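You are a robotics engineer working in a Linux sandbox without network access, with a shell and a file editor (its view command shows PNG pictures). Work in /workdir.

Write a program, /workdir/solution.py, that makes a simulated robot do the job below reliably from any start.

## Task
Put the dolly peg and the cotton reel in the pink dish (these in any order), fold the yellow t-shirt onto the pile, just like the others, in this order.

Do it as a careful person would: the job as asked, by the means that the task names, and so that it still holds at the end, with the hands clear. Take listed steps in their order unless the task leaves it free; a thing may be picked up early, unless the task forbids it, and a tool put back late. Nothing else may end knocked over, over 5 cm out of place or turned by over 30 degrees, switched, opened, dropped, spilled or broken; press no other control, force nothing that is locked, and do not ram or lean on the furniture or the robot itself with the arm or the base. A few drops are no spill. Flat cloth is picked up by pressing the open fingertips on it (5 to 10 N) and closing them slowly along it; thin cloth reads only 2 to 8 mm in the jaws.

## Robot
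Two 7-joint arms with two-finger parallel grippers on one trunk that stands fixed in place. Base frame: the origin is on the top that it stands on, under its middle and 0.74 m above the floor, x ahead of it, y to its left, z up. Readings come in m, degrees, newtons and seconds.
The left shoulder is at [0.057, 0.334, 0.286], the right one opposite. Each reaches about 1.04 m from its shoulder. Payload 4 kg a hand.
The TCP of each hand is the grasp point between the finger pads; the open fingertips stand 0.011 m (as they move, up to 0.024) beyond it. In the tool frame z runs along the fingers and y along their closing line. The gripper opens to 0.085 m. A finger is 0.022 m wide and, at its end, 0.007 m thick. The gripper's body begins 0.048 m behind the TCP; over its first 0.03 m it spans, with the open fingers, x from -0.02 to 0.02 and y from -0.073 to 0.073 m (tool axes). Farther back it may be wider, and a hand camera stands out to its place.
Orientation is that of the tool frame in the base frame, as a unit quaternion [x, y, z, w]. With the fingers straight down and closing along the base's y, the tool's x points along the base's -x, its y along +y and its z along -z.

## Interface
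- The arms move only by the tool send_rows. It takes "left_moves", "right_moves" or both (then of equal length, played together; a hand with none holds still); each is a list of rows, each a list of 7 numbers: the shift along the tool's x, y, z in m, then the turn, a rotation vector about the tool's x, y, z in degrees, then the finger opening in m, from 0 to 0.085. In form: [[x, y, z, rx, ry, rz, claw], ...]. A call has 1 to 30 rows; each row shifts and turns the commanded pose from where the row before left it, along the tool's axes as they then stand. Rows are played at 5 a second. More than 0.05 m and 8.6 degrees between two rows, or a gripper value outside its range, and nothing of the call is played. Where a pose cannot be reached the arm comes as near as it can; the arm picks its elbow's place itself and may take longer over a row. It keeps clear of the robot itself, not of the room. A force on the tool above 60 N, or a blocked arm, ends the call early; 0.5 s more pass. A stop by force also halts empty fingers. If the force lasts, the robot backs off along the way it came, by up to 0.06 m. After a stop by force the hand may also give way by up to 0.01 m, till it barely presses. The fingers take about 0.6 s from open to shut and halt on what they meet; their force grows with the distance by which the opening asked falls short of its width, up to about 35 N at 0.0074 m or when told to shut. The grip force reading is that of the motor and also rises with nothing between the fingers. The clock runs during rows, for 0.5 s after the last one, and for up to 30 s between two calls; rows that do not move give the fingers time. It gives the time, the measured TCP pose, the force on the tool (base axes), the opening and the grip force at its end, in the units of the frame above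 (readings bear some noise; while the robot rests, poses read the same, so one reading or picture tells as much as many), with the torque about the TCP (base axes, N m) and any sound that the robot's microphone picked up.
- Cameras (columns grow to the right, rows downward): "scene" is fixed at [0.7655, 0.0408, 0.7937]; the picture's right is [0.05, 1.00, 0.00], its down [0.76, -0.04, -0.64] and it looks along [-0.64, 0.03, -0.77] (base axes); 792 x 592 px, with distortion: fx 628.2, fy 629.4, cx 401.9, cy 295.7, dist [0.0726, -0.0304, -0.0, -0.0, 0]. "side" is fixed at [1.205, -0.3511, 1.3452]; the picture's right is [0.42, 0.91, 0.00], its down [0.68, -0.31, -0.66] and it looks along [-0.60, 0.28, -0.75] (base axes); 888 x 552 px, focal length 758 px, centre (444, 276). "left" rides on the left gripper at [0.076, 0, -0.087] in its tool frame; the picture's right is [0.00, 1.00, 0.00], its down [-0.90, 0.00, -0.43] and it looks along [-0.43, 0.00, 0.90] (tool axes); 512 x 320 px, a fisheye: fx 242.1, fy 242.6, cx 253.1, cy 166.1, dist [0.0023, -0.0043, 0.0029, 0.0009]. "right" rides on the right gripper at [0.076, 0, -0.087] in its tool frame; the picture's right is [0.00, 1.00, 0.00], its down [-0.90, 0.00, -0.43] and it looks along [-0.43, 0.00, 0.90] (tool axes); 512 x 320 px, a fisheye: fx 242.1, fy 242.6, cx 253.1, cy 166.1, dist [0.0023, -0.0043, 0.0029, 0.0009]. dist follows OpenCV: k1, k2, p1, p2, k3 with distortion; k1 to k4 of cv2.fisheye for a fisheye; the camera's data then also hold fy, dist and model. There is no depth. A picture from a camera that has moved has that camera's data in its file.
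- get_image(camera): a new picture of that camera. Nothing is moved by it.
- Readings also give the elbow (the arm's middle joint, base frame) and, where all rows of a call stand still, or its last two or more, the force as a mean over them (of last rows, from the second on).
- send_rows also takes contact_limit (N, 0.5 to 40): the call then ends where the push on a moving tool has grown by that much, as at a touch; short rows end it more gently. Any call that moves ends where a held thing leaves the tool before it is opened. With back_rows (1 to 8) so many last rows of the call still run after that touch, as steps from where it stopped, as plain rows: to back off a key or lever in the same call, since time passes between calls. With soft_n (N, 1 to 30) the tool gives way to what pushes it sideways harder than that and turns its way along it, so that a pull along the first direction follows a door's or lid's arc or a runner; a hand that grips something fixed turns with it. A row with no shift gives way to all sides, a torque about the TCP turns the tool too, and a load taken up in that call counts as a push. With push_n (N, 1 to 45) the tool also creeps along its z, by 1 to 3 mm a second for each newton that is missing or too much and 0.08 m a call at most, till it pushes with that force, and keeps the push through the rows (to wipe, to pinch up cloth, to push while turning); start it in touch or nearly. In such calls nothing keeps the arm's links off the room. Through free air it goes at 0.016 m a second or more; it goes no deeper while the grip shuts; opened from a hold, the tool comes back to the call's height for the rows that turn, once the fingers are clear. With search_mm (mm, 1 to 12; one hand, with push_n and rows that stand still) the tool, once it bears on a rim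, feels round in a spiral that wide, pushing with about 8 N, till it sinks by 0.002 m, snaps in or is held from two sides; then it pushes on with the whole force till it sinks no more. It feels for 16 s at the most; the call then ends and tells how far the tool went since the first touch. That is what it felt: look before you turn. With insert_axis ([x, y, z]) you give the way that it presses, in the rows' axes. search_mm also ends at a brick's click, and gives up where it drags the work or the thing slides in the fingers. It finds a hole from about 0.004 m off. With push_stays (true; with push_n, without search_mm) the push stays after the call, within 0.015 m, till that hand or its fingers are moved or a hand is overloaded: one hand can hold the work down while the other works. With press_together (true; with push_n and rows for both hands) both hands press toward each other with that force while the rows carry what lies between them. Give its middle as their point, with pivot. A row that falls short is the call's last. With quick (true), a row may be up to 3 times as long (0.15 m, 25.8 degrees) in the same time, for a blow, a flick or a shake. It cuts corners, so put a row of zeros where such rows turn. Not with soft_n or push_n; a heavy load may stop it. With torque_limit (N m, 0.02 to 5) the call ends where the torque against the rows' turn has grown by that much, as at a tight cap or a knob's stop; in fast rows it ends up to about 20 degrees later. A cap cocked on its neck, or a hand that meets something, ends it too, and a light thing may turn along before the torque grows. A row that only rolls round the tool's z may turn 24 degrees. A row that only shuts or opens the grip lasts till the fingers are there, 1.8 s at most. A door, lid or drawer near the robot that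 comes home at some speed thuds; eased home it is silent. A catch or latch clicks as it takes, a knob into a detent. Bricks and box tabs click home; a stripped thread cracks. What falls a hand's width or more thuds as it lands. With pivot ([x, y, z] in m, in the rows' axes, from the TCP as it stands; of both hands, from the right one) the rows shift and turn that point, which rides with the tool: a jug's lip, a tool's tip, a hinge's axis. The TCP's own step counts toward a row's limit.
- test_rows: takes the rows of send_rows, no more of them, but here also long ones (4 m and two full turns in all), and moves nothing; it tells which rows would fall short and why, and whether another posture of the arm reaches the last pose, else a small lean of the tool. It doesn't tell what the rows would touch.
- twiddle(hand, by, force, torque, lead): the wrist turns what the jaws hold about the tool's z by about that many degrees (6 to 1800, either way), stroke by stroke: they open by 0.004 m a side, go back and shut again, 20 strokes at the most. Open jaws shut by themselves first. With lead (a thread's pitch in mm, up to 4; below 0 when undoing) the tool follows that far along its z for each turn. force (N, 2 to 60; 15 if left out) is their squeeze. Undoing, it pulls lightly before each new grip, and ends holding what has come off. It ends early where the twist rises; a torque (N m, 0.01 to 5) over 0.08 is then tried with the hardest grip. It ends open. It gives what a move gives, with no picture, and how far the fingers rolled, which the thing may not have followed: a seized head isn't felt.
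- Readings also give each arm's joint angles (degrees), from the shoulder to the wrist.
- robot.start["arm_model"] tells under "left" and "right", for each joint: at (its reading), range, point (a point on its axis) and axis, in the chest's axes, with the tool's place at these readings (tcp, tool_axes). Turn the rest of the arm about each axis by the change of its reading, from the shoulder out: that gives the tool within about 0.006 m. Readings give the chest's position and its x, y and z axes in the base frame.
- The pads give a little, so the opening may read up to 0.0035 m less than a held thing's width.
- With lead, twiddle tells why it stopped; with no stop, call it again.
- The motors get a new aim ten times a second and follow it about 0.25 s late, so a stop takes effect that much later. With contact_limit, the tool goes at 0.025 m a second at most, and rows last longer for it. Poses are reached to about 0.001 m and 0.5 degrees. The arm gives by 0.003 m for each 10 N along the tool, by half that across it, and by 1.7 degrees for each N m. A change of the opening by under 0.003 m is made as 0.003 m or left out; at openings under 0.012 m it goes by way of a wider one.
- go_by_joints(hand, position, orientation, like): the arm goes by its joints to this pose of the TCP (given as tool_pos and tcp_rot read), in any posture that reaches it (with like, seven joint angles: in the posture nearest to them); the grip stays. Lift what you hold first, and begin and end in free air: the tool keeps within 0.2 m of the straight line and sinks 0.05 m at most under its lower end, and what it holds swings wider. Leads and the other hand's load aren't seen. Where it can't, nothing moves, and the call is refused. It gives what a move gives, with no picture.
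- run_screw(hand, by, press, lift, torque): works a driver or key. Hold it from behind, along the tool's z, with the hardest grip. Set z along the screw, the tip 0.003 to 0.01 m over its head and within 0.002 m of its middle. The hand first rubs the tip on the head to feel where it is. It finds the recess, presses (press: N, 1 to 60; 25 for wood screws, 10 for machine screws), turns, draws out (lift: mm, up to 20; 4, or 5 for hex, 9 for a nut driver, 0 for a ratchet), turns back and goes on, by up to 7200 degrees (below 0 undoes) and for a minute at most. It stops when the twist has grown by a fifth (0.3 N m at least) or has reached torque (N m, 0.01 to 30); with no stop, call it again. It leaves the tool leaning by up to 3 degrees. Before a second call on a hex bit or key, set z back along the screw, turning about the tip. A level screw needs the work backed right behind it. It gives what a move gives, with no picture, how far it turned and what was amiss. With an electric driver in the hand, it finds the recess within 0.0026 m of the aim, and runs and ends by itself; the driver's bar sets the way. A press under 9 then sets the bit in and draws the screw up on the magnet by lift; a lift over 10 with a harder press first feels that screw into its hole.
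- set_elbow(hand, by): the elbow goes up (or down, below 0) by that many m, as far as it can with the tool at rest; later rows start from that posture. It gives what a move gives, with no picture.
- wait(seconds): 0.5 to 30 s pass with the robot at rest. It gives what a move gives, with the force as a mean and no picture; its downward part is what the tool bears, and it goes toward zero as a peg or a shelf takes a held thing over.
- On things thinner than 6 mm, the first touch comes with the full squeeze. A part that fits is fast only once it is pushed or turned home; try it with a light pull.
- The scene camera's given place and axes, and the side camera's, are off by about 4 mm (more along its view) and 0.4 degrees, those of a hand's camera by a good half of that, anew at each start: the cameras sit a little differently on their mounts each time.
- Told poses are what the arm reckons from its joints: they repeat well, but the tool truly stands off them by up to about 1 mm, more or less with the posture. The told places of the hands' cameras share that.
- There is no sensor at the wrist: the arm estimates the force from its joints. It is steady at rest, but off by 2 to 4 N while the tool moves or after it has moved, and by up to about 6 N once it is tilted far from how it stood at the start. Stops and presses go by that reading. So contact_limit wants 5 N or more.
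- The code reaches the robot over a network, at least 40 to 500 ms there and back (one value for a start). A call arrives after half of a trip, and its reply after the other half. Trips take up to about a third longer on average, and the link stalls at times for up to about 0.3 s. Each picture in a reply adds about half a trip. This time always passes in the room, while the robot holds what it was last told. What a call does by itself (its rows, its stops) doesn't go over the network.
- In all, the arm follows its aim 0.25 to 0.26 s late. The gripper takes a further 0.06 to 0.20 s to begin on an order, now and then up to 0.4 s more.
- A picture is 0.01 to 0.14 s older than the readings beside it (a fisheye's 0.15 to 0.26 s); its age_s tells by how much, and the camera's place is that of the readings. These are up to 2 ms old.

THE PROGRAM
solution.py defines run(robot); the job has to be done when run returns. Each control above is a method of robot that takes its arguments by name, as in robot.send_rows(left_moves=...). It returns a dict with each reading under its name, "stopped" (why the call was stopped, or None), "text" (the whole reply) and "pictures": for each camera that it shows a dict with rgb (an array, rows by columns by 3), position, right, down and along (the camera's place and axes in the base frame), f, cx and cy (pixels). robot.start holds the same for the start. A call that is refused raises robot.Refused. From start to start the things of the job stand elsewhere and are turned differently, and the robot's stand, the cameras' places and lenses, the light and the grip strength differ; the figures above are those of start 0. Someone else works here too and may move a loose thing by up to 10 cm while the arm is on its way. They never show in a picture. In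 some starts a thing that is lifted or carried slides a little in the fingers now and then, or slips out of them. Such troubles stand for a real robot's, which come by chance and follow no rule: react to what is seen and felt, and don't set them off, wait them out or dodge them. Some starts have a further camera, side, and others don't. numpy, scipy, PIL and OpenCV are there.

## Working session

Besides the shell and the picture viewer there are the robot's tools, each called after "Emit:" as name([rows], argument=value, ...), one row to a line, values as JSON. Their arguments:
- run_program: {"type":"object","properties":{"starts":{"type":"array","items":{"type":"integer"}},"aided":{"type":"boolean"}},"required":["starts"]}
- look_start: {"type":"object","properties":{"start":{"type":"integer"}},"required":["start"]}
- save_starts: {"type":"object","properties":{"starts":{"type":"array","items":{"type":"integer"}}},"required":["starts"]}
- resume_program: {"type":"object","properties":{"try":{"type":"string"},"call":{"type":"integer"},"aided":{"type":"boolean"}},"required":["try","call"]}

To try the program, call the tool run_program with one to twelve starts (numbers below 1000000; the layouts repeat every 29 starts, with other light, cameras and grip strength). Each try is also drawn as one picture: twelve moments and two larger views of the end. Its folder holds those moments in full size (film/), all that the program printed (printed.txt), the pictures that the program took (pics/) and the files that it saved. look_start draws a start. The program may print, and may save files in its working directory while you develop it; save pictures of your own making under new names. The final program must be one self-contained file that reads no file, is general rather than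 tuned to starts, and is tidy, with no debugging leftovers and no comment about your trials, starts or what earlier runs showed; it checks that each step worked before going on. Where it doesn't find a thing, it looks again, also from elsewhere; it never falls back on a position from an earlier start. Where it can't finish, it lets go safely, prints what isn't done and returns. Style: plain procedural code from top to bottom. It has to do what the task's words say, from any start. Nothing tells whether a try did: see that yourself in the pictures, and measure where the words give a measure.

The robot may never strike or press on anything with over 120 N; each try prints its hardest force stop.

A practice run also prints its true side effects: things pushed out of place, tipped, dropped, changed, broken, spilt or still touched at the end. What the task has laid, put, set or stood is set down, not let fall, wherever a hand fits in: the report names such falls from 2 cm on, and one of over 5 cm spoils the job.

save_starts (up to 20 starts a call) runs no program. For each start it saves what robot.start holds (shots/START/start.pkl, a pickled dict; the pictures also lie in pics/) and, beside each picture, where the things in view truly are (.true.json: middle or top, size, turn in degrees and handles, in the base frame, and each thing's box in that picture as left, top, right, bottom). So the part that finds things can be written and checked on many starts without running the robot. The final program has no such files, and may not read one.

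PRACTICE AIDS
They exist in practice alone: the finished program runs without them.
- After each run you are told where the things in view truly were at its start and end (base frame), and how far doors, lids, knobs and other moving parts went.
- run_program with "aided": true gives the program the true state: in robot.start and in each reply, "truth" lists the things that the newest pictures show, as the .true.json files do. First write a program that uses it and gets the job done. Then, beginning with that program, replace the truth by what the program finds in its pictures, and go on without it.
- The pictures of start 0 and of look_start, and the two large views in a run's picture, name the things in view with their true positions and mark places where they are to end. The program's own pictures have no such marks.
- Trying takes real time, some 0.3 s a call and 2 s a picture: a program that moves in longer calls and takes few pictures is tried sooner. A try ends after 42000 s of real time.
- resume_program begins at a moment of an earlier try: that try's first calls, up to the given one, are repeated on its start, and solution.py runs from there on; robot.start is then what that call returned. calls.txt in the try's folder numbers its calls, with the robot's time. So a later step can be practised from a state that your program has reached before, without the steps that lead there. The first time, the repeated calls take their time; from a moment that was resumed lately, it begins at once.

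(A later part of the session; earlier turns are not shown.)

```bash
cd /workdir; cat sol/3_things.py
```

```text
# ---------------------------------------------------------------- finding things

DISH_SIZE, DISH_RIM = (0.10, 0.15), 0.035
PILE_SIZE, PILE_TOP = (0.189, 0.229), 0.042
HEIGHT = {"peg": 0.008, "reel": 0.021, "dish": DISH_RIM, "pile": PILE_TOP, "shirt": 0.025}
POSTS = np.array([SHOULDER["left"][:2], SHOULDER["right"][:2], TRUNK])
POST_RADIUS = 0.052


def survey(robot):
    """Raise both hands, measure the table and keep the pictures for finding things."""
    for hand in sorted(HANDS, key=lambda name: SIDE[name] * now[name][1]):
        stand_up(robot, hand)
    for outward in (False, True):
        low, high = now["table"]
        extent = {"left": high[1], "right": -low[1]}
        ways = {hand: [([0.42, SIDE[hand] * (max(extent[hand] - 0.4, 0.1) if outward else 0.26), 0.38, 0], 0.0)]
                for hand in HANDS}
        move(robot, ways)
        now["pictures"] += [take_picture(robot, hand) for hand in HANDS]
        now["table"] = (np.full(2, -np.inf), np.full(2, np.inf))
        views = [from_above(picture, (0.25, 0), (0.5, 1.15), 0, 0.004) for picture in now["pictures"]]
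        front = table_edge(views, 0, (-0.35, 0.35), 0.3, 1) or 0.58
        ends = [table_edge(views, 1, (-0.05, front - 0.01), sign * 0.385, sign) or sign * 0.85 for sign in (-1, 1)]
        floor = np.mean([coloured(view, "wood")[view["seen"] & (view["xy"][..., 0] > front)].sum() for view in views])
        ahead = 0.25 if floor * views[0]["cell"] ** 2 > 0.02 else 0.02
        now["table"] = (np.array([-0.16, ends[0]]), np.array([front, ends[1]]))
        now["room"] = (now["table"][0] - 0.04, now["table"][1] + [ahead, 0.04])
    rest(robot, HANDS)


def rest(robot, hands):
    for hand in hands:
        if now[hand][2] < 0.12:
            move(robot, {hand: [(at_height(now[hand][:3], 0.14), None)]})
    move(robot, {hand: [(rest_pose(hand), None)] for hand in hands})


def spot(picture, name, centre, reach, cell):
    """Frame of a thing in one picture and how fully it shows, or None."""
    view = from_above(picture, centre, reach, HEIGHT[name], cell)
    if name in ("peg", "reel"):
        large = sum(blobs(view, coloured(view, "yellow", "pink", "teal"), 0.003), np.zeros_like(view["known"])) > 0
        mask = coloured(view, "wood", "blue", "yellow") & ~grown(view, large, 0.005)
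        mask = grown(view, grown(view, grown(view, mask, 0.003), -0.006), 0.003) & grown(view, view["known"], -0.004)
        found = []
        for blob in blobs(view, mask, 0.0005):
            frame, size = box_of(view["xy"][blob])
            blue = (blob & coloured(view, "blue")).sum() / blob.sum()
            if "dish" in now and gap_to(now["dish"], DISH_SIZE, frame[0]) < 0 or size[1] > 0.13:
                continue
            if name == "peg" and blue < 0.05 and size[1] > 0.06 and size[0] < 0.03:
                found.append((frame, 1 - abs(size[1] - 0.096) * 10 - abs(size[0] - 0.016) * 20))
            if name == "reel" and 0.022 < size[0] < 0.05 and (blue > 0.1 or size[1] < 0.05):
                found.append((frame, 0.7 + min(blue, 0.3) - abs(size[0] - 0.032) * 20))
        return max(found, key=lambda entry: entry[1], default=None)
    colour = {"dish": "pink", "pile": "teal", "shirt": "yellow"}[name]
    parts = blobs(view, coloured(view, colour), 0.002 if name == "dish" else 0.008)
    if not parts:
        return None
    mask = grown(view, grown(view, parts[0], 0.02), -0.02)
    frame, size = box_of(view["xy"][mask])
    if name == "shirt":
        return frame, (grown(view, mask, 0.01) & view["known"]).sum() / grown(view, mask, 0.01).sum()
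    view = from_above(picture, frame[0], 0.2, HEIGHT[name], 0.002)
    mask = grown(view, grown(view, coloured(view, colour), 0.004), -0.004)
    if name == "dish":
        points = view["xy"][grown(view, mask, -0.003)]
        mask = painted(view, cv2.convexHull(points.astype(np.float32))[:, 0]) & view["known"] | mask if len(points) else mask
    outline = rectangle(DISH_SIZE if name == "dish" else PILE_SIZE)
    frame, _ = match(view, mask, outline, np.radians(np.arange(0, 180, 9)))
    frame, fit = match(view, mask, outline, frame[1] + np.radians(np.arange(-6, 6.1, 1.5)))
    shape = painted(view, place(frame, outline))
    return frame, fit * (shape & view["known"]).sum() / shape.sum()


def look_at(robot, hand, point, height):
    """Picture from a free hand whose camera stands about that high over a point."""
    outward = bearing(point[:2] - SHOULDER[hand][:2])
    poses = []
    for heading in outward + np.radians([0, -30, 30, -60, 60]):
        for lean in ([0.0, 0.0], *(np.radians(tilt) * unit(outward) for tilt in (-30, -15, 15, 30, 45))):
            pose = np.r_[0, 0, 0, heading, lean]
            gaze, camera = rotation(pose).apply([[-0.17, 0, 0.985], [0.076, 0, -0.111]])
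            pose[:3] = np.r_[point[:2], 0] - gaze * height - camera
            poses.append(pose)
    pose, _ = easiest(hand, poses, extra=0.1 * (np.array(poses)[:, 3] - outward) ** 2)
    first = [(at_height(now[hand][:3], 0.13), None)] if now[hand][2] < 0.1 else []
    move(robot, {hand: first + [(pose, None)]})
    return take_picture(robot, hand)


def nearest_hand(point):
    return "left" if point[1] > 0 else "right"


def find(robot, name):
    """Frame of a thing, from the pictures at hand or from new ones, checked by a near look."""
    low, high = now["table"]
    lookouts = [(x, y) for x in (0.3, 0.08) for y in np.linspace(low[1] + 0.2, high[1] - 0.2, 4)]
    pictures = now["pictures"]
    for lookout in [None, *lookouts]:
        if lookout is not None:
            rest(robot, [OTHER[nearest_hand(lookout)]])
            pictures = [look_at(robot, nearest_hand(lookout), np.array(lookout), 0.45)]
        found = [spot(picture, name, (low + high) / 2, (high - low) / 2, 0.003) for picture in pictures]
        for frame, _ in sorted(filter(None, found), key=lambda entry: -entry[1])[:2]:
            hand = nearest_hand(frame[0])
            rest(robot, [OTHER[hand]])
            for _ in range(3):
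                picture = look_at(robot, hand, frame[0], 0.3 if name in ("peg", "reel", "dish") else 0.42)
                near = spot(picture, name, frame[0], 0.25, 0.002)
                if near is None:
                    break
                moved, frame = np.linalg.norm(near[0][0] - frame[0]), near[0]
                if near[1] > 0.55 and moved < 0.05:
                    now["latest"] = picture
                    return frame
    return None


def find_pile(robot):
    """The pile's frame, with its second axis running from the collar to the fold."""
    frame = find(robot, "pile")
    if frame is None:
        return None
    view = from_above(now["latest"], frame[0], 0.18, PILE_TOP, 0.0015)
    shade = np.log(view["rgb"][..., 1].astype(np.float32) + 5)
    lines = np.abs(cv2.GaussianBlur(shade, (0, 0), 1.5) - cv2.GaussianBlur(shade, (0, 0), 5))
    inner = grown(view, coloured(view, "teal"), -0.014)
    across, along = np.moveaxis(local(frame, view["xy"]), -1, 0)
    marks = [lines[inner & (np.abs(across) < 0.055) & (sign * along > 0.04)].mean() for sign in (-1, 1)]
    return frame[0], frame[1] + (0 if marks[0] > marks[1] else np.pi)


# ---------------------------------------------------------------- the peg, the reel and the dish

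# Place in the dish (across, along), opening to come down with, and the width in the jaws.
SMALL = {"reel": ((0.017, 0.027), 0.058, 0.031), "peg": ((-0.017, -0.008), 0.042, 0.015)}
CARRY_HEIGHT = 0.053


def plan_carry(name, frame, dish, hands=HANDS):
    """Hand and poses to take a small thing and to set it in the dish, with the same pitch."""
    view = from_above(now["latest"], frame[0], 0.1, 0.015, 0.004)
    clutter = view["xy"][coloured(view, "any")]
    clutter = clutter[gap_to(frame, (0.03, 0.11) if name == "peg" else (0.055, 0.055), clutter) > 0]
    grasps = [frame[1]] if name == "peg" else np.radians(np.arange(0, 180, 15))
    sets = [dish[1]] if name == "peg" else dish[1] + np.radians([60, 75, 90, 105, 120])
    choices = []
    for hand in hands:
        for pitch in np.radians(np.arange(-45, 46, 7.5)):
            takes = level_poses([*frame[0], 0.004], grasps, [pitch])
            fingers = frame[0] + 0.034 * np.array([unit(takes[:, 3] + turn).T for turn in (np.pi / 2, -np.pi / 2)])
            room = np.linalg.norm(fingers[:, :, None] - clutter, axis=-1).min(axis=(0, 2), initial=1)
            idle = rest_pose(OTHER[hand])
            take, cost = easiest(hand, takes, idle, np.maximum(1 - room / 0.025, 0) ** 2 * 2 + 0.02 * takes[:, 3] ** 2)
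            puts = level_poses([*place(dish, SMALL[name][0]), 0.009], sets, [pitch])
            put, more = easiest(hand, puts, idle, 0.03 * (puts[:, 3] - take[3]) ** 2)
            choices.append((cost + more + 0.3 * np.linalg.norm(frame[0] - SHOULDER[hand][:2]), hand, take, put))
    return min(choices, key=lambda choice: choice[0])[1:]


def follow(pose, old, new):
    """A pose carried along with a thing from one frame to another."""
    turn = new[1] - old[1]
    lean = np.linalg.norm(pose[4:]) * unit(bearing(pose[4:]) + turn)
    return np.r_[place(new, local(old, pose[:2])), pose[2], pose[3] + turn, lean]


def same_way(frame, like):
    """A symmetric thing's frame, turned by half a turn if that brings it nearer to another."""
    return frame[0], like[1] + wrap(frame[1] - like[1], np.pi)


def contents(picture, dish):
    """Area of the wood and thread that show inside the dish."""
    view = from_above(picture, dish[0], 0.12, 0.015, 0.0015)
    inside = gap_to(dish, DISH_SIZE, view["xy"]) < -0.004
    return (grown(view, coloured(view, "wood", "blue", "yellow"), -0.0015) & inside).sum() * view["cell"] ** 2


def find_dish(robot):
    """Measure the dish anew and keep its frame."""
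    frame = None
    if "dish" in now:
        hand = nearest_hand(now["dish"][0])
        now["latest"] = look_at(robot, hand, now["dish"][0], 0.3)
        found = spot(now["latest"], "dish", now["dish"][0], 0.25, 0.002)
        frame = found[0] if found and found[1] > 0.75 else None
    frame = frame or find(robot, "dish")
    if frame is not None:
        now["dish"] = same_way(frame, now.get("dish", frame))
    return frame is not None


def take_small(robot, name, frame):
    """Grasp the peg or the reel; gives the hand and the pose to set it down in, or None."""
    opening, width = SMALL[name][1:]
    hand, take, put = plan_carry(name, frame, now["dish"])
    rest(robot, [OTHER[hand]])
    for height in (0.13, 0.06):
        move(robot, {hand: [(at_height(take, height), opening)]})
        now["latest"] = take_picture(robot, hand)
        seen = spot(now["latest"], name, frame[0], 0.16, 0.001)
        if seen is None or np.linalg.norm(seen[0][0] - frame[0]) > 0.02:
            return None
        if height > 0.1:
            frame = seen[0]
            _, take, put = plan_carry(name, frame, now["dish"], [hand])
    move(robot, {hand: [(take, opening)]}, contact_limit=12)
    if now[hand][2] < 0.012:
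        set_grip(robot, {hand: [0.0, 0.0]})
        if width - 0.008 < width_in(hand) < width + 0.014:
            return hand, put
        set_grip(robot, {hand: [opening]})
    move(robot, {hand: [(at_height(now[hand], 0.13), None)]})
    return None


def set_in_dish(robot, name, hand, put):
    """Carry what the hand holds low over the table and set it down in the dish."""
    width = width_in(hand)
    over = at_height(put, CARRY_HEIGHT)
    move(robot, {hand: [(at_height(now[hand], CARRY_HEIGHT), None)]}, pace=0.02)
    for _ in range(3):
        if width_in(hand) < width - 0.007:
            break
        move(robot, {hand: [(over, None)]}, pace=0.03)
        seen = spot(take_picture(robot, hand), "dish", now["dish"][0], 0.25, 0.002)
        if seen and np.linalg.norm(seen[0][0] - now["dish"][0]) < 0.012:
            break
        move(robot, {hand: [(raised(over, 0.12), None)]}, pace=0.03)
        seen = spot(take_picture(robot, hand), "dish", now["dish"][0], 0.3, 0.002)
        if seen and seen[1] > 0.5:
            dish = same_way(seen[0], now["dish"])
            put, over = follow(put, now["dish"], dish), follow(over, now["dish"], dish)
            now["dish"] = dish
    if width_in(hand) > width - 0.007:
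        move(robot, {hand: [(put, None)]}, contact_limit=7)
    set_grip(robot, {hand: [width + 0.011] * 2})
    move(robot, {hand: [(at_height(now[hand], 0.07), None), (at_height(now[hand], 0.13), 0.0)]}, pace=0.025)


def put_in_dish(robot, name):
    """Put the peg or the reel in the dish and see that it lies there."""
    for _ in range(6):
        if not find_dish(robot):
            return False
        before = contents(now["latest"], now["dish"])
        frame = find(robot, name)
        if frame is None:
            return False
        held = take_small(robot, name, frame)
        if held:
            set_in_dish(robot, name, *held)
            rest(robot, [held[0]])
            if find_dish(robot) and contents(now["latest"], now["dish"]) > before + 0.0003:
                return True
        rest(robot, HANDS)
        now["pictures"] = [take_picture(robot, hand) for hand in HANDS] + now["pictures"][2:]
    return False


def dish_way_gap(start, goal, obstacles):
    """Least gap between the dish, sliding from one frame to another, and some points."""
    frames = [(start[0] + s * (goal[0] - start[0]), start[1] + s * (goal[1] - start[1])) for s in np.linspace(0.15, 1, 7)]
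    return min(min(gap_to(frame, DISH_SIZE, POSTS).min() - POST_RADIUS,
                   gap_to(frame, DISH_SIZE, obstacles).min(initial=1)) for frame in frames)


def plan_slide(goals, costs):
    """Hand, rim grip and goal for sliding the dish to the best of some frames."""
    dish, choices = now["dish"], []
    for goal, cost in zip(goals, costs):
        for hand in HANDS:
            for rim, along in (((0.047, -0.025), 0), ((-0.047, -0.025), 0), ((0.01, -0.072), np.pi / 2)):
                grips = level_poses([*place(dish, rim), 0.022], [dish[1] + along], np.radians([-30, -15, 0, 15, 30]))
                idle = rest_pose(OTHER[hand])
                middle = ((dish[0] + goal[0]) / 2, (dish[1] + goal[1]) / 2)
                later = sum(strain(hand, [follow(grip, dish, frame) for grip in grips], idle) for frame in (middle, goal))
                grip, total = easiest(hand, grips, idle, later)
                choices.append((cost + total + 0.3 * np.linalg.norm(dish[0] - SHOULDER[hand][:2]), hand, grip, goal))
    return min(choices, key=lambda choice: choice[0])[1:]


def slide_dish(robot, goals, costs):
    """Slide the dish by its rim to one of some frames and see that it got there."""
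    for _ in range(4):
        hand, grip, goal = plan_slide(goals, costs)
        rest(robot, [OTHER[hand]])
        move(robot, {hand: [(at_height(grip, 0.14), 0.026)]})
        seen = spot(take_picture(robot, hand), "dish", now["dish"][0], 0.25, 0.002)
        if seen and np.linalg.norm(seen[0][0] - now["dish"][0]) < 0.01:
            move(robot, {hand: [(at_height(grip, 0.055), None)]})
            if move(robot, {hand: [(grip, None)]}, contact_limit=8):
                set_grip(robot, {hand: [0.012, 0.0, 0.0]})
                move(robot, {hand: [(raised(follow(grip, now["dish"], goal), 0.001), None)]}, pace=0.018)
                now["dish"] = (goal[0] + now[hand][:2] - follow(grip, now["dish"], goal)[:2], goal[1])
                set_grip(robot, {hand: [0.024] * 2})
            move(robot, {hand: [(at_height(now[hand], 0.07), None), (at_height(now[hand], 0.13), 0.0)]}, pace=0.025)
        rest(robot, [hand])
        if not find_dish(robot):
            return False
        if np.linalg.norm(now["dish"][0] - goal[0]) < 0.02 and abs(now["dish"][1] - goal[1]) < 0.2:
            return True
    return False


def make_room(robot, zone, obstacles):
    """Slide the dish out of the zone (frame and size) where the shirt will be spread."""
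    dish, (low, high) = now["dish"], now["table"]
    rim = rectangle(DISH_SIZE)
    if gap_to(*zone, place(dish, rim)).min() > 0.03:
        return True
    options = []
    for x in np.arange(low[0] + 0.05, high[0], 0.025):
        for y in np.arange(low[1] + 0.05, high[1], 0.025):
            for turn in np.radians([0, -30, 30, -60, 60, -90, 90]):
                goal = (np.array([x, y]), dish[1] + turn)
                corners = place(goal, rim)
                if (corners > low + 0.012).all() and (corners < high - 0.012).all():
                    clear = min(gap_to(*zone, corners).min(), 0.07)
                    options.append((25 * (0.07 - clear) + np.linalg.norm(goal[0] - dish[0]) + 0.1 * abs(turn), goal))
    options.sort(key=lambda option: option[0])
    free = []
    for cost, goal in options:
        fresh = all(np.linalg.norm(goal[0] - other[0]) + 0.07 * abs(goal[1] - other[1]) > 0.05 for _, other in free)
        if fresh and dish_way_gap(dish, goal, obstacles) > 0.012:
            free.append((cost, goal))
            if len(free) == 20:
                break
    return bool(free) and slide_dish(robot, [goal for _, goal in free], [cost for cost, _ in free])
```

```bash
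cd /workdir; cat sim/go.py; cat sim/mock.py; cat tmp/cam.py; cat tmp/mont.py; cat tmp/layouts.py | head -60
```

```text
import sys,os
from mock import *
from mont import mont
n=int(sys.argv[1]);seed=int(sys.argv[2]) if len(sys.argv)>2 else 0
d=f'/workdir/tmp/mock/x_start{n}';os.makedirs(d,exist_ok=True);os.chdir(d);os.system('rm -f *')
G={};exec(compile(open('/workdir/solution.py').read(),'/workdir/solution.py','exec'),G)
m=Mock(n,seed=seed);t=time.time();G['run'](m);print('sim %.0f real %.0f calls %d'%(m.t,time.time()-t,m.calls))
if m.film: mont(m.film[-48:],'film.png',8,250)
import sys,os,pickle,copy,time,numpy as np,cv2
sys.path[:0]=['/workdir/sim','/workdir/tmp']
from scipy.spatial.transform import Rotation as Rot
from cloth import Cloth,draw,HALF
from cam import project
from layouts import layout
HANDS=('left','right')
class Refused(Exception): pass
def ext(w): return np.interp(w,[0,.02,.04,.06,.085],[.024,.0238,.0225,.019,.011])
def boxmesh(c,half,yaw):
    a=np.radians(yaw);R=np.array([[np.cos(a),-np.sin(a),0],[np.sin(a),np.cos(a),0],[0,0,1]]);return obox(np.array(c),R,half)
def obox(c,R,half):
    o=[]
    for k in range(3):
        for s in(-1,1):
            q=np.zeros((4,3));q[:,k]=s;q[:,(k+1)%3]=[1,1,-1,-1];q[:,(k+2)%3]=[1,-1,-1,1];q=c+(q*half)@R.T;o+=[q[[0,1,2]],q[[0,2,3]]]
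    return np.array(o)
class Mock:
    Refused=Refused
    def __init__(s,n=13,c=.017,mut=.6,muc=.6,seed=0,state=None,out='/workdir/tmp/mock',quiet=False):
        s.rng=np.random.RandomState(seed);s.out=out;s.quiet=quiet;s.st=st=pickle.load(open(f'/workdir/shots/{n%29}/start.pkl','rb'));s.L=L=layout(n%29)
        s.hold={};s.cl=Cloth(c,mut,muc);s.t=0;s.film=[];s.calls=0
        s.p={h:np.array(st[h+'_tool_pos'],float) for h in HANDS};s.R={h:Rot.from_quat(st[h+'_tcp_rot']) for h in HANDS};s.w={h:.085 for h in HANDS};s.g={h:None for h in HANDS};s.w0={h:.085 for h in HANDS}
        t=L['table'];s.tab=([(t[0]+t[1])/2,(t[2]+t[3])/2,-.02],[(t[1]-t[0])/2,(t[3]-t[2])/2,.02],0)
        P=L['folded teal t-shirt'];s.pile=([*P['centre'][:2],.021],[.0945,.1145,.021],P['yaw'])
        s.cl.boxes([s.tab,s.pile]+[([.06,y,0],[.045,.045,.3],0) for y in(.33,-.33)]+[([-.03,0,0],[.045,.045,.3],0)])
        if state is not None: s.cl.X[:,:3]=state
        else: s.heap(L['yellow t-shirt']['centre'][:2],seed)
        s.awake=-9
        s.start=dict(st);s.start.update(s.read())
    def heap(s,at,seed):
        f='/workdir/sim/heap%d.npy'%seed
        if not os.path.exists(f):
            c=Cloth(.017,.6,.6);c.boxes([([0,0,-.02],[2,2,.02],0)]);r=np.random.RandomState(seed);i=[r.randint(c.n)];p=c.X[i,:3].astype(float);p[0,2]=.55;c.advance(600,i,p);c.advance(300,i,p)
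            for z in np.linspace(.5,.07,8): c.advance(70,i,np.array([[*(p[0,:2]+r.randn(2)*.035),z]]))
            c.advance(300);np.save(f,c.X[:,:3])
        X=np.load(f);X[:,:2]+=at-X[:,:2].mean(0);s.cl.X[:,:3]=X
    def flat(s,origin,yaw,up=1):
        a=np.radians(yaw);v=np.array([np.cos(a),np.sin(a)]);u=up*np.array([v[1],-v[0]]);s.cl.X[:,:2]=origin+s.cl.U[:,:1]*u+s.cl.U[:,1:]*v;s.cl.X[:,2]=.002;s.cl.V[:]=0
    def truth(s):
        X=s.cl.X[:,:3].astype(float);a=s.cl.at
        T=[dict(name='yellow t-shirt',centre=X.mean(0).round(3).tolist(),own_corners=X[[a(.15,.42),a(-.15,.42),a(-.255,.076),a(.255,.076)]].round(3).tolist(),neck=X[a(0,.018)].round(3).tolist(),lies_open=0,top_z=float(X[:,2].max()))]
        return T+[v for k,v in s.L.items() if isinstance(v,dict) and 'yellow' not in k]
    def read(s,stopped=None):
        r=dict(time=round(s.t,2),stopped=stopped,text='',pictures={},truth=s.truth())
        for h in HANDS:
            r.update({h+'_tool_pos':s.p[h].round(4).tolist(),h+'_tcp_rot':s.R[h].as_quat().round(4).tolist(),h+'_force':[0,0,0],h+'_opening':max(s.w[h],.004 if s.g[h] else 0),h+'_finger_force':20.,h+'_joint angles':[0]*7,h+'_elbow':[0,0,0]})
        return r
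    def tip(s,h): return s.p[h]+s.R[h].apply([0,0,ext(s.w[h])])
    def catch(s,h):
        X=s.cl.X[:,:3].astype(float);tip=s.tip(h);y=s.R[h].apply([0,1,0]);x=np.cross(y,[0,0,-1]);w=s.w[h]
        d=X-tip;a,b=d@x,d@y;k=np.where((abs(a)<.0135)&(abs(b)<w/2+.004)&(d[:,2]>-.012)&(d[:,2]<.05))[0]
        if len(k): s.g[h]=dict(ids=k,a=a[k],b=b[k],z=X[k,2]-X[k,2].min(),w=w,loc=s.R[h].inv().apply(d[k]),R=s.R[h],x=x,y=y)
    def held(s,h):
        g=s.g[h];half=g['w']/2+.004;f=np.clip(s.w[h]/g['w'],0,1);b=g['b'];lay=np.minimum(g['z'],.012)
        q=g['a'][:,None]*g['x']+(b*max(f,.12)+np.sign(b)*lay*.4*(1-f))[:,None]*g['y'];q[:,2]=(half-abs(b))*np.sqrt(1-f*f)+g['z']*f+lay*(1-f)*.5
        return s.tip(h)+s.R[h].apply(g['R'].inv().apply(q))
    def run(s,T,goal):
        n=max(1,int(round(T/.04)));P0=dict(s.p);R0=dict(s.R);W0=dict(s.w)
        for k in range(1,n+1):
            for h,(p,R,w) in goal.items():
                s.p[h]=P0[h]+(p-P0[h])*k/n;s.R[h]=R0[h]*Rot.from_rotvec((R0[h].inv()*R).as_rotvec()*k/n)
                if w<s.w[h]-1e-4 and not s.g[h] and s.w[h]>.015 and s.tip(h)[2]<.09: s.catch(h)
                if w>s.w[h] and s.w[h]>.008: s.g[h]=None
                s.w[h]+=np.clip(w-s.w[h],-.0055,.0055);s.rigid(h,w)
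            s.sim(10)
    def rigid(s,h,w):
        tip=s.p[h]+s.R[h].apply([0,0,.024]);x=s.R[h].apply([0,1,0]);yaw=np.degrees(np.arctan2(x[1],x[0]));k=s.hold.get(h)
        if k:
            t=s.L[k[0]]
            if w>k[3]: del s.hold[h];print('   put',k[0],np.round(t['centre'],3));t['centre'][2]=t['size'][2]/2+.002;return
            old=np.array(t['centre']),t['yaw'];t['centre']=(s.p[h]+s.R[h].apply(k[1])).tolist();t['yaw']=yaw+k[2];s.w[h]=k[3]
            if 'dish' in k[0]:
                for n in('dolly peg','cotton reel'):
                    o=s.L[n];d=np.array(o['centre'])-old[0]
                    if np.hypot(*d[:2])<.06: o['centre']=(t['centre']+Rot.from_euler('z',t['yaw']-old[1],degrees=True).apply(d)).tolist();o['yaw']+=t['yaw']-old[1]
        elif w<s.w[h] and tip[2]<.03:
            for n,wd in(('dolly peg',.015),('cotton reel',.031),('pink dish',.005)):
                t=s.L.get(n)
                if not t: continue
                d=Rot.from_euler('z',-t['yaw'],degrees=True).apply(tip-t['centre'])
                if s.w[h]<wd+.006 and (np.hypot(*d[:2])<.012 if wd>.01 else abs(max(abs(d[0])-.047,abs(d[1])-.072))<.008): s.hold[h]=(n,s.R[h].inv().apply(t['centre']-s.p[h]),t['yaw']-yaw,wd);break
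    def sim(s,n):
        H=[h for h in HANDS if s.g[h]];s.t+=n*.004
        if H: s.cl.advance(n,np.concatenate([s.g[h]['ids'] for h in H]),np.concatenate([s.held(h) for h in H]));s.awake=s.t
        elif s.t-getattr(s,'awake',0)<1.5: s.cl.advance(n)
    def floor(s,h):
        t=s.tip(h);c,half,yaw=s.pile;a=np.radians(yaw);d=t[:2]-c[:2]
        return .042 if abs(d@[np.cos(a),np.sin(a)])<half[0] and abs(d@[-np.sin(a),np.cos(a)])<half[1] else 0
    def send_rows(s,left_moves=None,right_moves=None,push_n=None,quick=False,**kw):
        M={h:np.array(m,float) for h,m in zip(HANDS,(left_moves,right_moves)) if m is not None};n={len(m) for m in M.values()};s.calls+=1
        if len(n)!=1 or not 1<=max(n)<=30: raise Refused('row count')
        for m in M.values():
            k=3 if quick else 1
            if np.linalg.norm(m[:,:3],axis=1).max()>.0499*k or np.linalg.norm(m[:,3:6],axis=1).max()>8.6*k or m[:,6].min()<0 or m[:,6].max()>.085: raise Refused('row too long')
        if push_n:
            s.run(.3,{h:(s.p[h]+[0,0,s.floor(h)+.003-s.tip(h)[2]],s.R[h],s.w[h]) for h in M})
        for k in range(max(n)):
            goal={h:(s.p[h]+s.R[h].apply(m[k,:3]),s.R[h]*Rot.from_rotvec(np.radians(m[k,3:6])),m[k,6]) for h,m in M.items()}
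            s.run(.2,goal);s.check()
        s.run(.64,{h:(s.p[h],s.R[h],M[h][-1,6]) for h in M});s.t-s.awake<2 and s.frame()
        return s.read()
    def check(s):
        for h in HANDS:
            if s.tip(h)[2]<s.floor(h)-.006: print('  !! tip below surface',h,s.tip(h).round(3))
        if all(s.g.values()):
            a,b=(s.g[h]['ids'] for h in HANDS);d=np.linalg.norm(s.cl.U[a][:,None]-s.cl.U[b],axis=2).min();e=np.linalg.norm(s.tip('left')-s.tip('right'))
            if e>d+.035: print('  !! overstretch %.3f of %.3f'%(e,d))
    def go_by_joints(s,hand,position,orientation,like=None):
        s.p[hand]=np.array(position);s.R[hand]=Rot.from_quat(orientation);return s.read()
    def wait(s,seconds): s.run(seconds,{});return s.read()
    def mesh(s,skip=None):
        X=s.cl.X[:,:3].astype(float);T=[X[s.cl.T]];N=np.cross(T[0][:,1]-T[0][:,0],T[0][:,2]-T[0][:,0]);C=[np.tile([215,170,20.],(len(N),1))]
        def add(t,col): T.append(t);C.append(np.tile(np.array(col,float),(len(t),1)))
        for h in HANDS:
            R=s.R[h].as_matrix()
            for sg in(-1,1): add(obox(s.p[h]+R@[0,sg*(s.w[h]/2+.004),ext(s.w[h])-.035],R,[.011,.0035,.035]),(40,40,40))
            if h!=skip: add(obox(s.p[h]+R@[0,0,-.1],R,[.03,.045,.05]),(50,50,50))
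        for n,col in (('dolly peg',(200,170,115)),('cotton reel',(200,170,115)),('pink dish',(215,125,160))):
            t=s.L.get(n)
            if not t: continue
            c,z=np.array(t['centre']),np.array(t['size'])/2
            if 'dish' in n:
                a=np.radians(t['yaw']);u=np.array([np.cos(a),np.sin(a),0]);v=np.array([-u[1],u[0],0])
                for k in(-1,1): add(boxmesh(c+k*u*.047,[.003,.075,.0175],t['yaw']),col);add(boxmesh(c+k*v*.072,[.05,.003,.0175],t['yaw']),col)
                for i in(-2,-1,0,1,2):
                    for j in(-1,0,1): add(boxmesh(c*[1,1,0]+u*j*.03+v*i*.028-[0,0,.004],[.016,.015,.002],t['yaw']),col)
            elif 'peg' in n:
                a=np.radians(t['yaw'])
                for k in(-1,0,1): add(boxmesh(c+k*.032*np.array([np.cos(a),np.sin(a),0]),[.016,.008,.008],t['yaw']),col)
            else:
                for yaw in(0,30,60):
                    add(boxmesh(c,[.0105,.0105,.015],yaw),(40,90,170))
                    for k in(-1,1): add(boxmesh(c+[0,0,k*.018],[.012,.012,.003],yaw),col)
        return np.concatenate(T),np.concatenate(C)
    def render(s,c,W,H,skip=None):
        im=np.zeros((H,W,3),'u1');im[:]=(165,120,80);pos=np.array(c['position'])
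        def poly(P,col):
            P=np.concatenate([np.linspace(a,b,30) for a,b in zip(P,np.roll(P,-1,0))]);d=P-pos;x,y,z=d@c['right'],d@c['down'],d@c['along']
            if c.get('model')=='fisheye': r=np.hypot(x,y)+1e-9;k=np.arctan2(r,z)/r
            else: k=1/np.maximum(z,.05)
            cv2.fillPoly(im,[(np.c_[x*k*c['f']+c['cx'],y*k*c.get('fy',c['f'])+c['cy']]*8).astype('i4')],col,8,3)
        t=s.L['table'];poly(np.array([[t[0],t[2],0],[t[1],t[2],0],[t[1],t[3],0],[t[0],t[3],0.]]),(205,205,205))
        q=boxmesh(*s.pile)[-2:];poly(np.r_[q[0],q[1][2:]],(50,160,145))
        T,C=s.mesh(skip);N=np.cross(T[:,1]-T[:,0],T[:,2]-T[:,0]);N/=np.linalg.norm(N,axis=1)[:,None]+1e-12;sh=.45+.55*abs(N@[.3,.3,.9])
        u,v=project(c,T);ok=(u!=-9).all(1);uv=(np.stack([u,v],-1)*8).astype('i4');D=(T.mean(1)-pos);D=np.linalg.norm(D,axis=1)
        for k in np.argsort(-D):
            if ok[k]: cv2.fillConvexPoly(im,uv[k],tuple(map(float,C[k]*sh[k])),8,3)
        return im
    def get_image(s,camera):
        c={k:v for k,v in s.st['pictures'][camera if camera in s.st['pictures'] else 'scene'].items() if k!='rgb'};H,W=s.st['pictures'][camera if camera in s.st['pictures'] else 'scene']['rgb'].shape[:2]
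        if camera in HANDS:
            R=s.R[camera];c.update(position=s.p[camera]+R.apply([.076,0,-.087]),right=R.apply([0,1,0]),down=R.apply([-.903,0,-.43]),along=R.apply([-.43,0,.903]))
        s.run(.3,{});c['rgb']=s.render(c,W,H,camera);s.pics=getattr(s,'pics',0)+1;cv2.imwrite('pic%03d_%s.png'%(s.pics,camera),c['rgb'][...,::-1]);return dict(pictures={camera:c},stopped=None,text='',truth=s.truth(),time=s.t)
    def view(s,centre=None,el=50,f=520):
        X=s.cl.X[:,:3].mean(0) if centre is None else np.array(centre);e=np.radians(el);al=np.array([-np.cos(e),0,-np.sin(e)])
        c=dict(position=X-al*.9,right=np.array([0,1,0.]),down=np.cross(al,[0,1,0.]),along=al,f=f,cx=200,cy=160);im=s.render(c,400,320)[...,::-1].copy()
        cv2.putText(im,'%d t=%.1f'%(s.calls,s.t),(250,14),0,.5,(255,0,0),1);return im
    def frame(s): s.film.append(s.view())
import numpy as np,cv2,json,glob,pickle
def project(c,P):
    d=np.asarray(P,float)-np.asarray(c['position'])
    x,y,z=d@np.asarray(c['right']),d@np.asarray(c['down']),d@np.asarray(c['along'])
    k=c.get('dist',[0]*5)
    if c.get('model')=='fisheye':
        r=np.hypot(x,y)+1e-9; t=np.arctan2(r,z); t2=t*t
        s=t*(1+t2*(k[0]+t2*(k[1]+t2*(k[2]+t2*k[3]))))/r; u,v=x*s,y*s; ok=t<1.08
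    else:
        ok=z>.02; z=np.maximum(z,.02); u,v=x/z,y/z; r2=u*u+v*v; ok&=r2<1.2; s=1+r2*(k[0]+r2*k[1]); u,v=u*s,v*s
    u=u*c['f']+c['cx']; v=v*c.get('fy',c['f'])+c['cy']
    return np.where(ok,u,-9),np.where(ok,v,-9)
def load(f):
    c=json.load(open(f[:-4]+'.json')); c['rgb']=cv2.imread(f)[...,::-1].copy(); return c
def ortho(c,x0,x1,y0,y1,res,z=0,img=None):
    X,Y=np.meshgrid(np.arange(x0,x1,res),np.arange(y0,y1,res),indexing='ij')
    u,v=project(c,np.stack([X,Y,X*0+z],-1))
    return cv2.remap(c['rgb'] if img is None else img,u.astype('f4'),v.astype('f4'),cv2.INTER_LINEAR)
import sys,cv2,numpy as np
def mont(files,out,cols,w,labels=None):
    ims=[]
    for i,f in enumerate(files):
        im=cv2.imread(f) if isinstance(f,str) else f
        if im is None: im=np.zeros((300,400,3),np.uint8)
        h=int(im.shape[0]*w/im.shape[1]); im=cv2.resize(im,(w,h),interpolation=cv2.INTER_AREA)
        if labels: cv2.putText(im,str(labels[i]),(4,16),0,0.55,(0,0,255),2)
        ims.append(im)
    H=max(i.shape[0] for i in ims)
    ims=[cv2.copyMakeBorder(i,0,H-i.shape[0],0,0,0) for i in ims]
    while len(ims)%cols: ims.append(np.zeros_like(ims[0]))
    cv2.imwrite(out,np.vstack([np.hstack(ims[i:i+cols]) for i in range(0,len(ims),cols)]))
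if __name__=='__main__':
    import os
    mont(sys.argv[4:],sys.argv[1],int(sys.argv[2]),int(sys.argv[3]),[os.path.basename(f)[:-4] for f in sys.argv[4:]])
import json,glob,numpy as np
def layout(s):
    D={}
    for f in glob.glob(f'/workdir/shots/{s}/pics/*.true.json'):
        for t in json.load(open(f))['things']: D.setdefault(t['name'],t)
    cls='B' if s in (2,4,8,15,16,25) else 'C' if s in (10,11) else 'A'
    D['table']={'A':(-.23,.49,-.45,.95),'B':(-.23,.49,-.95,.45),'C':(-.1,.62,-.45,.95)}[cls] if s!=13 else (-.2,.52,-.64,.76)
    D['cls']=cls
    if s==13: D['folded teal t-shirt']=dict(name='folded teal t-shirt',centre=[.303,.272,.031],size=[.189,.229,.021],yaw=90.)
    return D
```

```bash
cd /workdir; ls runs/006_start42 runs/006_start42/pics | head -80; ls shots | head -50; cat tmp/lib0.py | head -150
```

```text
runs/006_start42:
calls.txt
film
film.png
pics
printed.txt
solution.py
v01_hang_side.json
v01_hang_side.png
v02_hang_scene.json
v02_hang_scene.png
v03_laid_left.json
v03_laid_left.png
v04_laid_scene.json
v04_laid_scene.png
v05_diag_side.json
v05_diag_side.png
v06_diag_scene.json
v06_diag_scene.png
v07_laid2_side.json
v07_laid2_side.png
v08_laid2_scene.json
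v08_laid2_scene.png

runs/006_start42/pics:
000_left.json
000_left.png
000_right.json
000_right.png
000_scene.json
000_scene.png
000_side.json
000_side.png
026_side.json
026_side.png
027_scene.json
027_scene.png
030_left.json
030_left.png
031_scene.json
031_scene.png
037_side.json
037_side.png
038_scene.json
038_scene.png
040_side.json
040_side.png
041_scene.json
041_scene.png
0
1
10
11
12
13
14
15
16
17
18
19
2
20
21
22
23
24
25
26
27
28
3
4
5
6
7
8
9
import time, numpy as np, cv2
from scipy.spatial.transform import Rotation as Rot, Slerp
np.set_printoptions(precision=3,suppress=True,linewidth=200)
HANDS=('left','right')
S={}
def note(r):
    if 'left_tool_pos' in r: S['r']=r
    return r
def pose(h):
    r=S['r']; return np.array(r[h+'_tool_pos'],float), Rot.from_quat(r[h+'_tcp_rot'])
DOWN=Rot.from_quat([0,1,0,0])
def down(yaw=0,pitch=0,roll=0):
    # yaw about base z, pitch about tool y (positive: fingers toward tool +x), roll about tool x
    return Rot.from_euler('z',yaw,degrees=True)*DOWN*Rot.from_euler('y',pitch,degrees=True)*Rot.from_euler('x',roll,degrees=True)
def rows_from(p,R,path):
    rows=[]
    for q,Q,g in path:
        rows.append([*map(float,R.inv().apply(q-p)),*map(float,np.degrees((R.inv()*Q).as_rotvec())),float(np.clip(g,0,.085))])
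        p,R=q,Q
    return rows
def play(robot,paths,**kw):
    n=len(next(iter(paths.values())))
    for i in range(0,n,30):
        a={h+'_moves':rows_from(*pose(h),paths[h][i:i+30]) for h in paths}
        r=note(robot.send_rows(**a,**kw))
        if r['stopped']: print('STOP',r['stopped']); break
    for h in paths: S['g'][h]=paths[h][-1][2]
    return r
def move(robot,step=.04,turn=7,n=1,**kw):
    T={h:kw.pop(h) for h in HANDS if h in kw}
    for h,(q,Q,g) in T.items():
        p,R=pose(h); q=p if q is None else np.array(q,float); Q=R if Q is None else Q; g=S['g'][h] if g is None else g
        T[h]=(p,R,q,Q,g)
        n=max(n,int(np.ceil(np.linalg.norm(q-p)/step)),int(np.ceil(np.degrees((R.inv()*Q).magnitude())/turn)))
    paths={h:[(p+(q-p)*k/n,R*Rot.from_rotvec((R.inv()*Q).as_rotvec()*k/n),g) for k in range(1,n+1)] for h,(p,R,q,Q,g) in T.items()}
    return play(robot,paths,**kw)
def init(robot):
    note(robot.start); S['g']={h:(robot.start[h+'_opening'] if robot.start[h+'_opening']>0.012 else 0) for h in HANDS}; S['t0']=time.time()
def shirt(r=None):
    r=r or S['r']
    for t in r.get('truth',[]) if isinstance(r.get('truth'),list) else r.get('truth',{}).get('things',[]):
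        if 'yellow' in t['name']: return t
def say(tag):
    r=S['r']
    print(tag,'t=%.1f real=%.0f'%(r['time'],time.time()-S['t0']),*[f"{h[0]}: p{r[h+'_tool_pos']} F{r[h+'_force']} o{r[h+'_opening']} g{r[h+'_finger_force']}" for h in HANDS],flush=True)
def ori(head,pitch=0,roll=0): return down(head+180,pitch,roll)
def rodr(a,t):
    K=np.array([[0,-a[2],a[1]],[a[2],0,-a[0]],[-a[1],a[0],0]]); return np.eye(3)+np.sin(t)*K+(1-np.cos(t))*K@K
def load_model(st):
    S['m']={}
    for h in HANDS:
        m=st['arm_model'][h]; c=np.array(st['chest position'])
        A=np.array(m['axis'],float); A/=np.linalg.norm(A,axis=1)[:,None]
        S['m'][h]=dict(P=np.array(m['point'])+c,A=A,t=np.array(m['tcp'])+c,X=np.array(m['tool_axes']).T,at=np.radians(m['at']),lim=np.radians(m['range']))
def fk(h,q):
    m=S['m'][h]; R=np.eye(3); d=np.zeros(3); P=[];A=[]
    for j in range(7):
        p=R@m['P'][j]+d; a=R@m['A'][j]; P.append(p);A.append(a)
        Q=rodr(a,q[j]-m['at'][j]); R=Q@R; d=Q@(d-p)+p
    return R@m['t']+d,R@m['X'],np.array(P),np.array(A)
def ik(h,p,R,q0=None,it=60):
    m=S['m'][h]; R=R.as_matrix(); p=np.array(p,float)
    if q0 is None:
        b=m['P'][0]; w=p-.31*R[:,2]; az=np.arctan2(w[1]-b[1],w[0]-b[0]); sg=np.sign(m['A'][0][2])
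        rel=(np.arctan2(R[1,0],R[0,0])-az+np.pi)%(2*np.pi)-np.pi
        q0=np.array([sg*az,.5,0,1.5,0,1.15,sg*rel])
    q=np.array(q0,float)
    for i in range(it):
        t,X,P,A=fk(h,q); e=np.r_[p-t,.3*Rot.from_matrix(R@X.T).as_rotvec()]
        J=np.r_[np.cross(A,t-P).T,.3*A.T]; Ji=J.T@np.linalg.inv(J@J.T+1e-4*np.eye(6))
        dq=Ji@e+(np.eye(7)-Ji@J)@(-.3*q*np.array([0,0,1,0,.3,0,0]))
        q=np.clip(q+dq*min(1,.4/max(abs(dq).max(),1e-9)),m['lim'][:,0]+.02,m['lim'][:,1]-.02)
        if np.abs(dq).max()<1e-3: break
    return q,np.linalg.norm(e)
def jump(robot,h,p,R):
    q,e=ik(h,p,R); print('ik',h,np.degrees(q).round(),round(e,4))
    r=note(robot.go_by_joints(hand=h,position=[float(x) for x in p],orientation=[float(x) for x in R.as_quat()],like=[float(x) for x in np.degrees(q)]))
    print('  got',r[h+'_joint angles'],r['stopped'])
    return r
def extra(r):
    for l in r['text'].split('\n'):
        if not l.startswith(('time','left_','right_','chest')): print('    #',l)
def tell(r=None):
    t=shirt(r); print('   shirt',{k:t[k] for k in ('centre','own_corners','neck','lies_open','top_z')} if t else None)
exec(open('/workdir/tmp/cam.py').read())
import os
BASE={'left':np.array([.06,.33]),'right':np.array([.06,-.33])}
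def azim(h,p): d=np.array(p[:2])-BASE[h]; return np.degrees(np.arctan2(d[1],d[0]))
def planar(r,z,t):
    t=np.radians(t); wr=r-.31*np.sin(t); wz=z+.31*np.cos(t)-.286; d=np.hypot(wr,wz)
    c=(d*d-.4208**2-.3143**2)/(2*.4208*.3143); q4=np.arccos(np.clip(c,-1,1))
    q2=np.arctan2(wr,wz)-np.arctan2(.3143*np.sin(q4),.4208+.3143*np.cos(q4))
    return np.degrees(q2),np.degrees(q4),np.degrees(np.pi-t-q2-q4),wr
def tilt(h,p):
    r=np.linalg.norm(np.array(p[:2])-BASE[h]); t=np.arange(-45,100,.5)
    q2,q4,q6,wr=planar(r,p[2],t); bad=np.maximum(q4-136,0)+np.maximum(22-q4,0)+np.maximum(abs(q6)-106,0)+300*np.maximum(.13-wr,0)
    return t[np.argmin(bad*50+abs(t))]
def aim(h,p,head):
    a=np.radians(azim(h,p)); return Rot.from_rotvec(np.radians(tilt(h,p))*np.array([np.sin(a),-np.cos(a),0]))*ori(head)
def heading(h):
    p,R=pose(h); z=R.apply([0,0,1]); ax=np.cross(z,[0,0,-1]); s=np.linalg.norm(ax)
    x=(Rot.from_rotvec(ax/max(s,1e-9)*np.arctan2(s,-z[2]))*R).apply([1,0,0]); a=azim(h,p)
    return a+(np.degrees(np.arctan2(x[1],x[0]))-a+180)%360-180
def best_head(h,p,head): a=azim(h,p); return a+(head-a+90)%180-90
def go(robot,step=.04,**kw):
    # each hand: list of (position, heading or None, opening or None)
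    W={h:kw.pop(h) for h in HANDS if h in kw}; cur={}; paths={h:[] for h in W}
    for h in W:
        p,R=pose(h); hd=heading(h); cur[h]=(p,hd,S['g'][h],aim(h,p,hd).inv()*R)
    last={h:pose(h) for h in W}
    for i in range(len(next(iter(W.values())))):
        def at(h,s):
            p,hd,g,off=cur[h]; q,hq,gq=W[h][i]; q=p if q is None else np.array(q,float); hq=hd if hq is None else hq
            x=p+(q-p)*s; return x,aim(h,x,hd+(hq-hd)*s)*Rot.from_rotvec(off.as_rotvec()*(1-s)),g if gq is None else gq,hd+(hq-hd)*s
        ss=np.linspace(0,1,25); fine={h:[at(h,s) for s in ss] for h in W}
        cost=np.r_[0,np.cumsum([max(max(np.linalg.norm(f[k+1][0]-f[k][0])/step,np.degrees((f[k][1].inv()*f[k+1][1]).magnitude())/7.5) for f in fine.values())+1e-6 for k in range(24)])]
        n=int(np.ceil(cost[-1]))
        for h in W:
            sl=Slerp(ss,Rot.concatenate([f[1] for f in fine[h]]))
            for s in np.interp(np.arange(1,n+1)/n*cost[-1],cost,ss):
                x,_,g,hd=at(h,s); paths[h].append((x,sl(min(s,1)),g))
            cur[h]=(x,hd,g,Rot.identity())
    r=play(robot,paths,**kw)
    for k in r:
        if 'reach' in k: print('   #',k,r[k])
    return r
def yellow(rgb):
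    hsv=cv2.cvtColor(rgb,cv2.COLOR_RGB2HSV); return ((hsv[...,0]>=19)&(hsv[...,0]<=36)&(hsv[...,1]>150)&(hsv[...,2]>35)).astype('u1')*255
def snap(robot,c,tag=''):
    r=robot.get_image(camera=c); p=r['pictures'][c]; S['truth']=r.get('truth'); S['n']=S.get('n',0)+1
    cv2.imwrite('v%02d_%s_%s.png'%(S['n'],tag,c),p['rgb'][...,::-1]); json.dump({k:(v.tolist() if hasattr(v,'tolist') else v) for k,v in p.items() if k!='rgb'},open('v%02d_%s_%s.json'%(S['n'],tag,c),'w'))
    return p
def table_points(c,z=.004):
    m=ortho(c,0,.7,-.7,.7,.002,z,yellow(c['rgb']))>127
    m=cv2.morphologyEx(m.astype('u1'),cv2.MORPH_OPEN,np.ones((3,3))); n,l,st,_=cv2.connectedComponentsWithStats(m)
    return np.argwhere(l==1+np.argmax(st[1:,4]))*.002+[0,-.7]
def pinch(robot,h,p,head,w=.04,F=8,top=.02):
    go(robot,**{h:[([p[0],p[1],top+.09],head,w),([p[0],p[1],top+.024],head,w)]}); say('over')
    note(robot.send_rows(**{h+'_moves':[[0]*6+[w]]*5},push_n=F)); say('push')
    r=note(robot.send_rows(**{h+'_moves':[[0]*6+[float(g)] for g in (.75*w,.5*w,0)]},push_n=F)); S['g'][h]=0; say('shut'); extra(r)
def thing(n,r=None): return next(t for t in (r or S['r'])['truth'] if t['name']==n)
```

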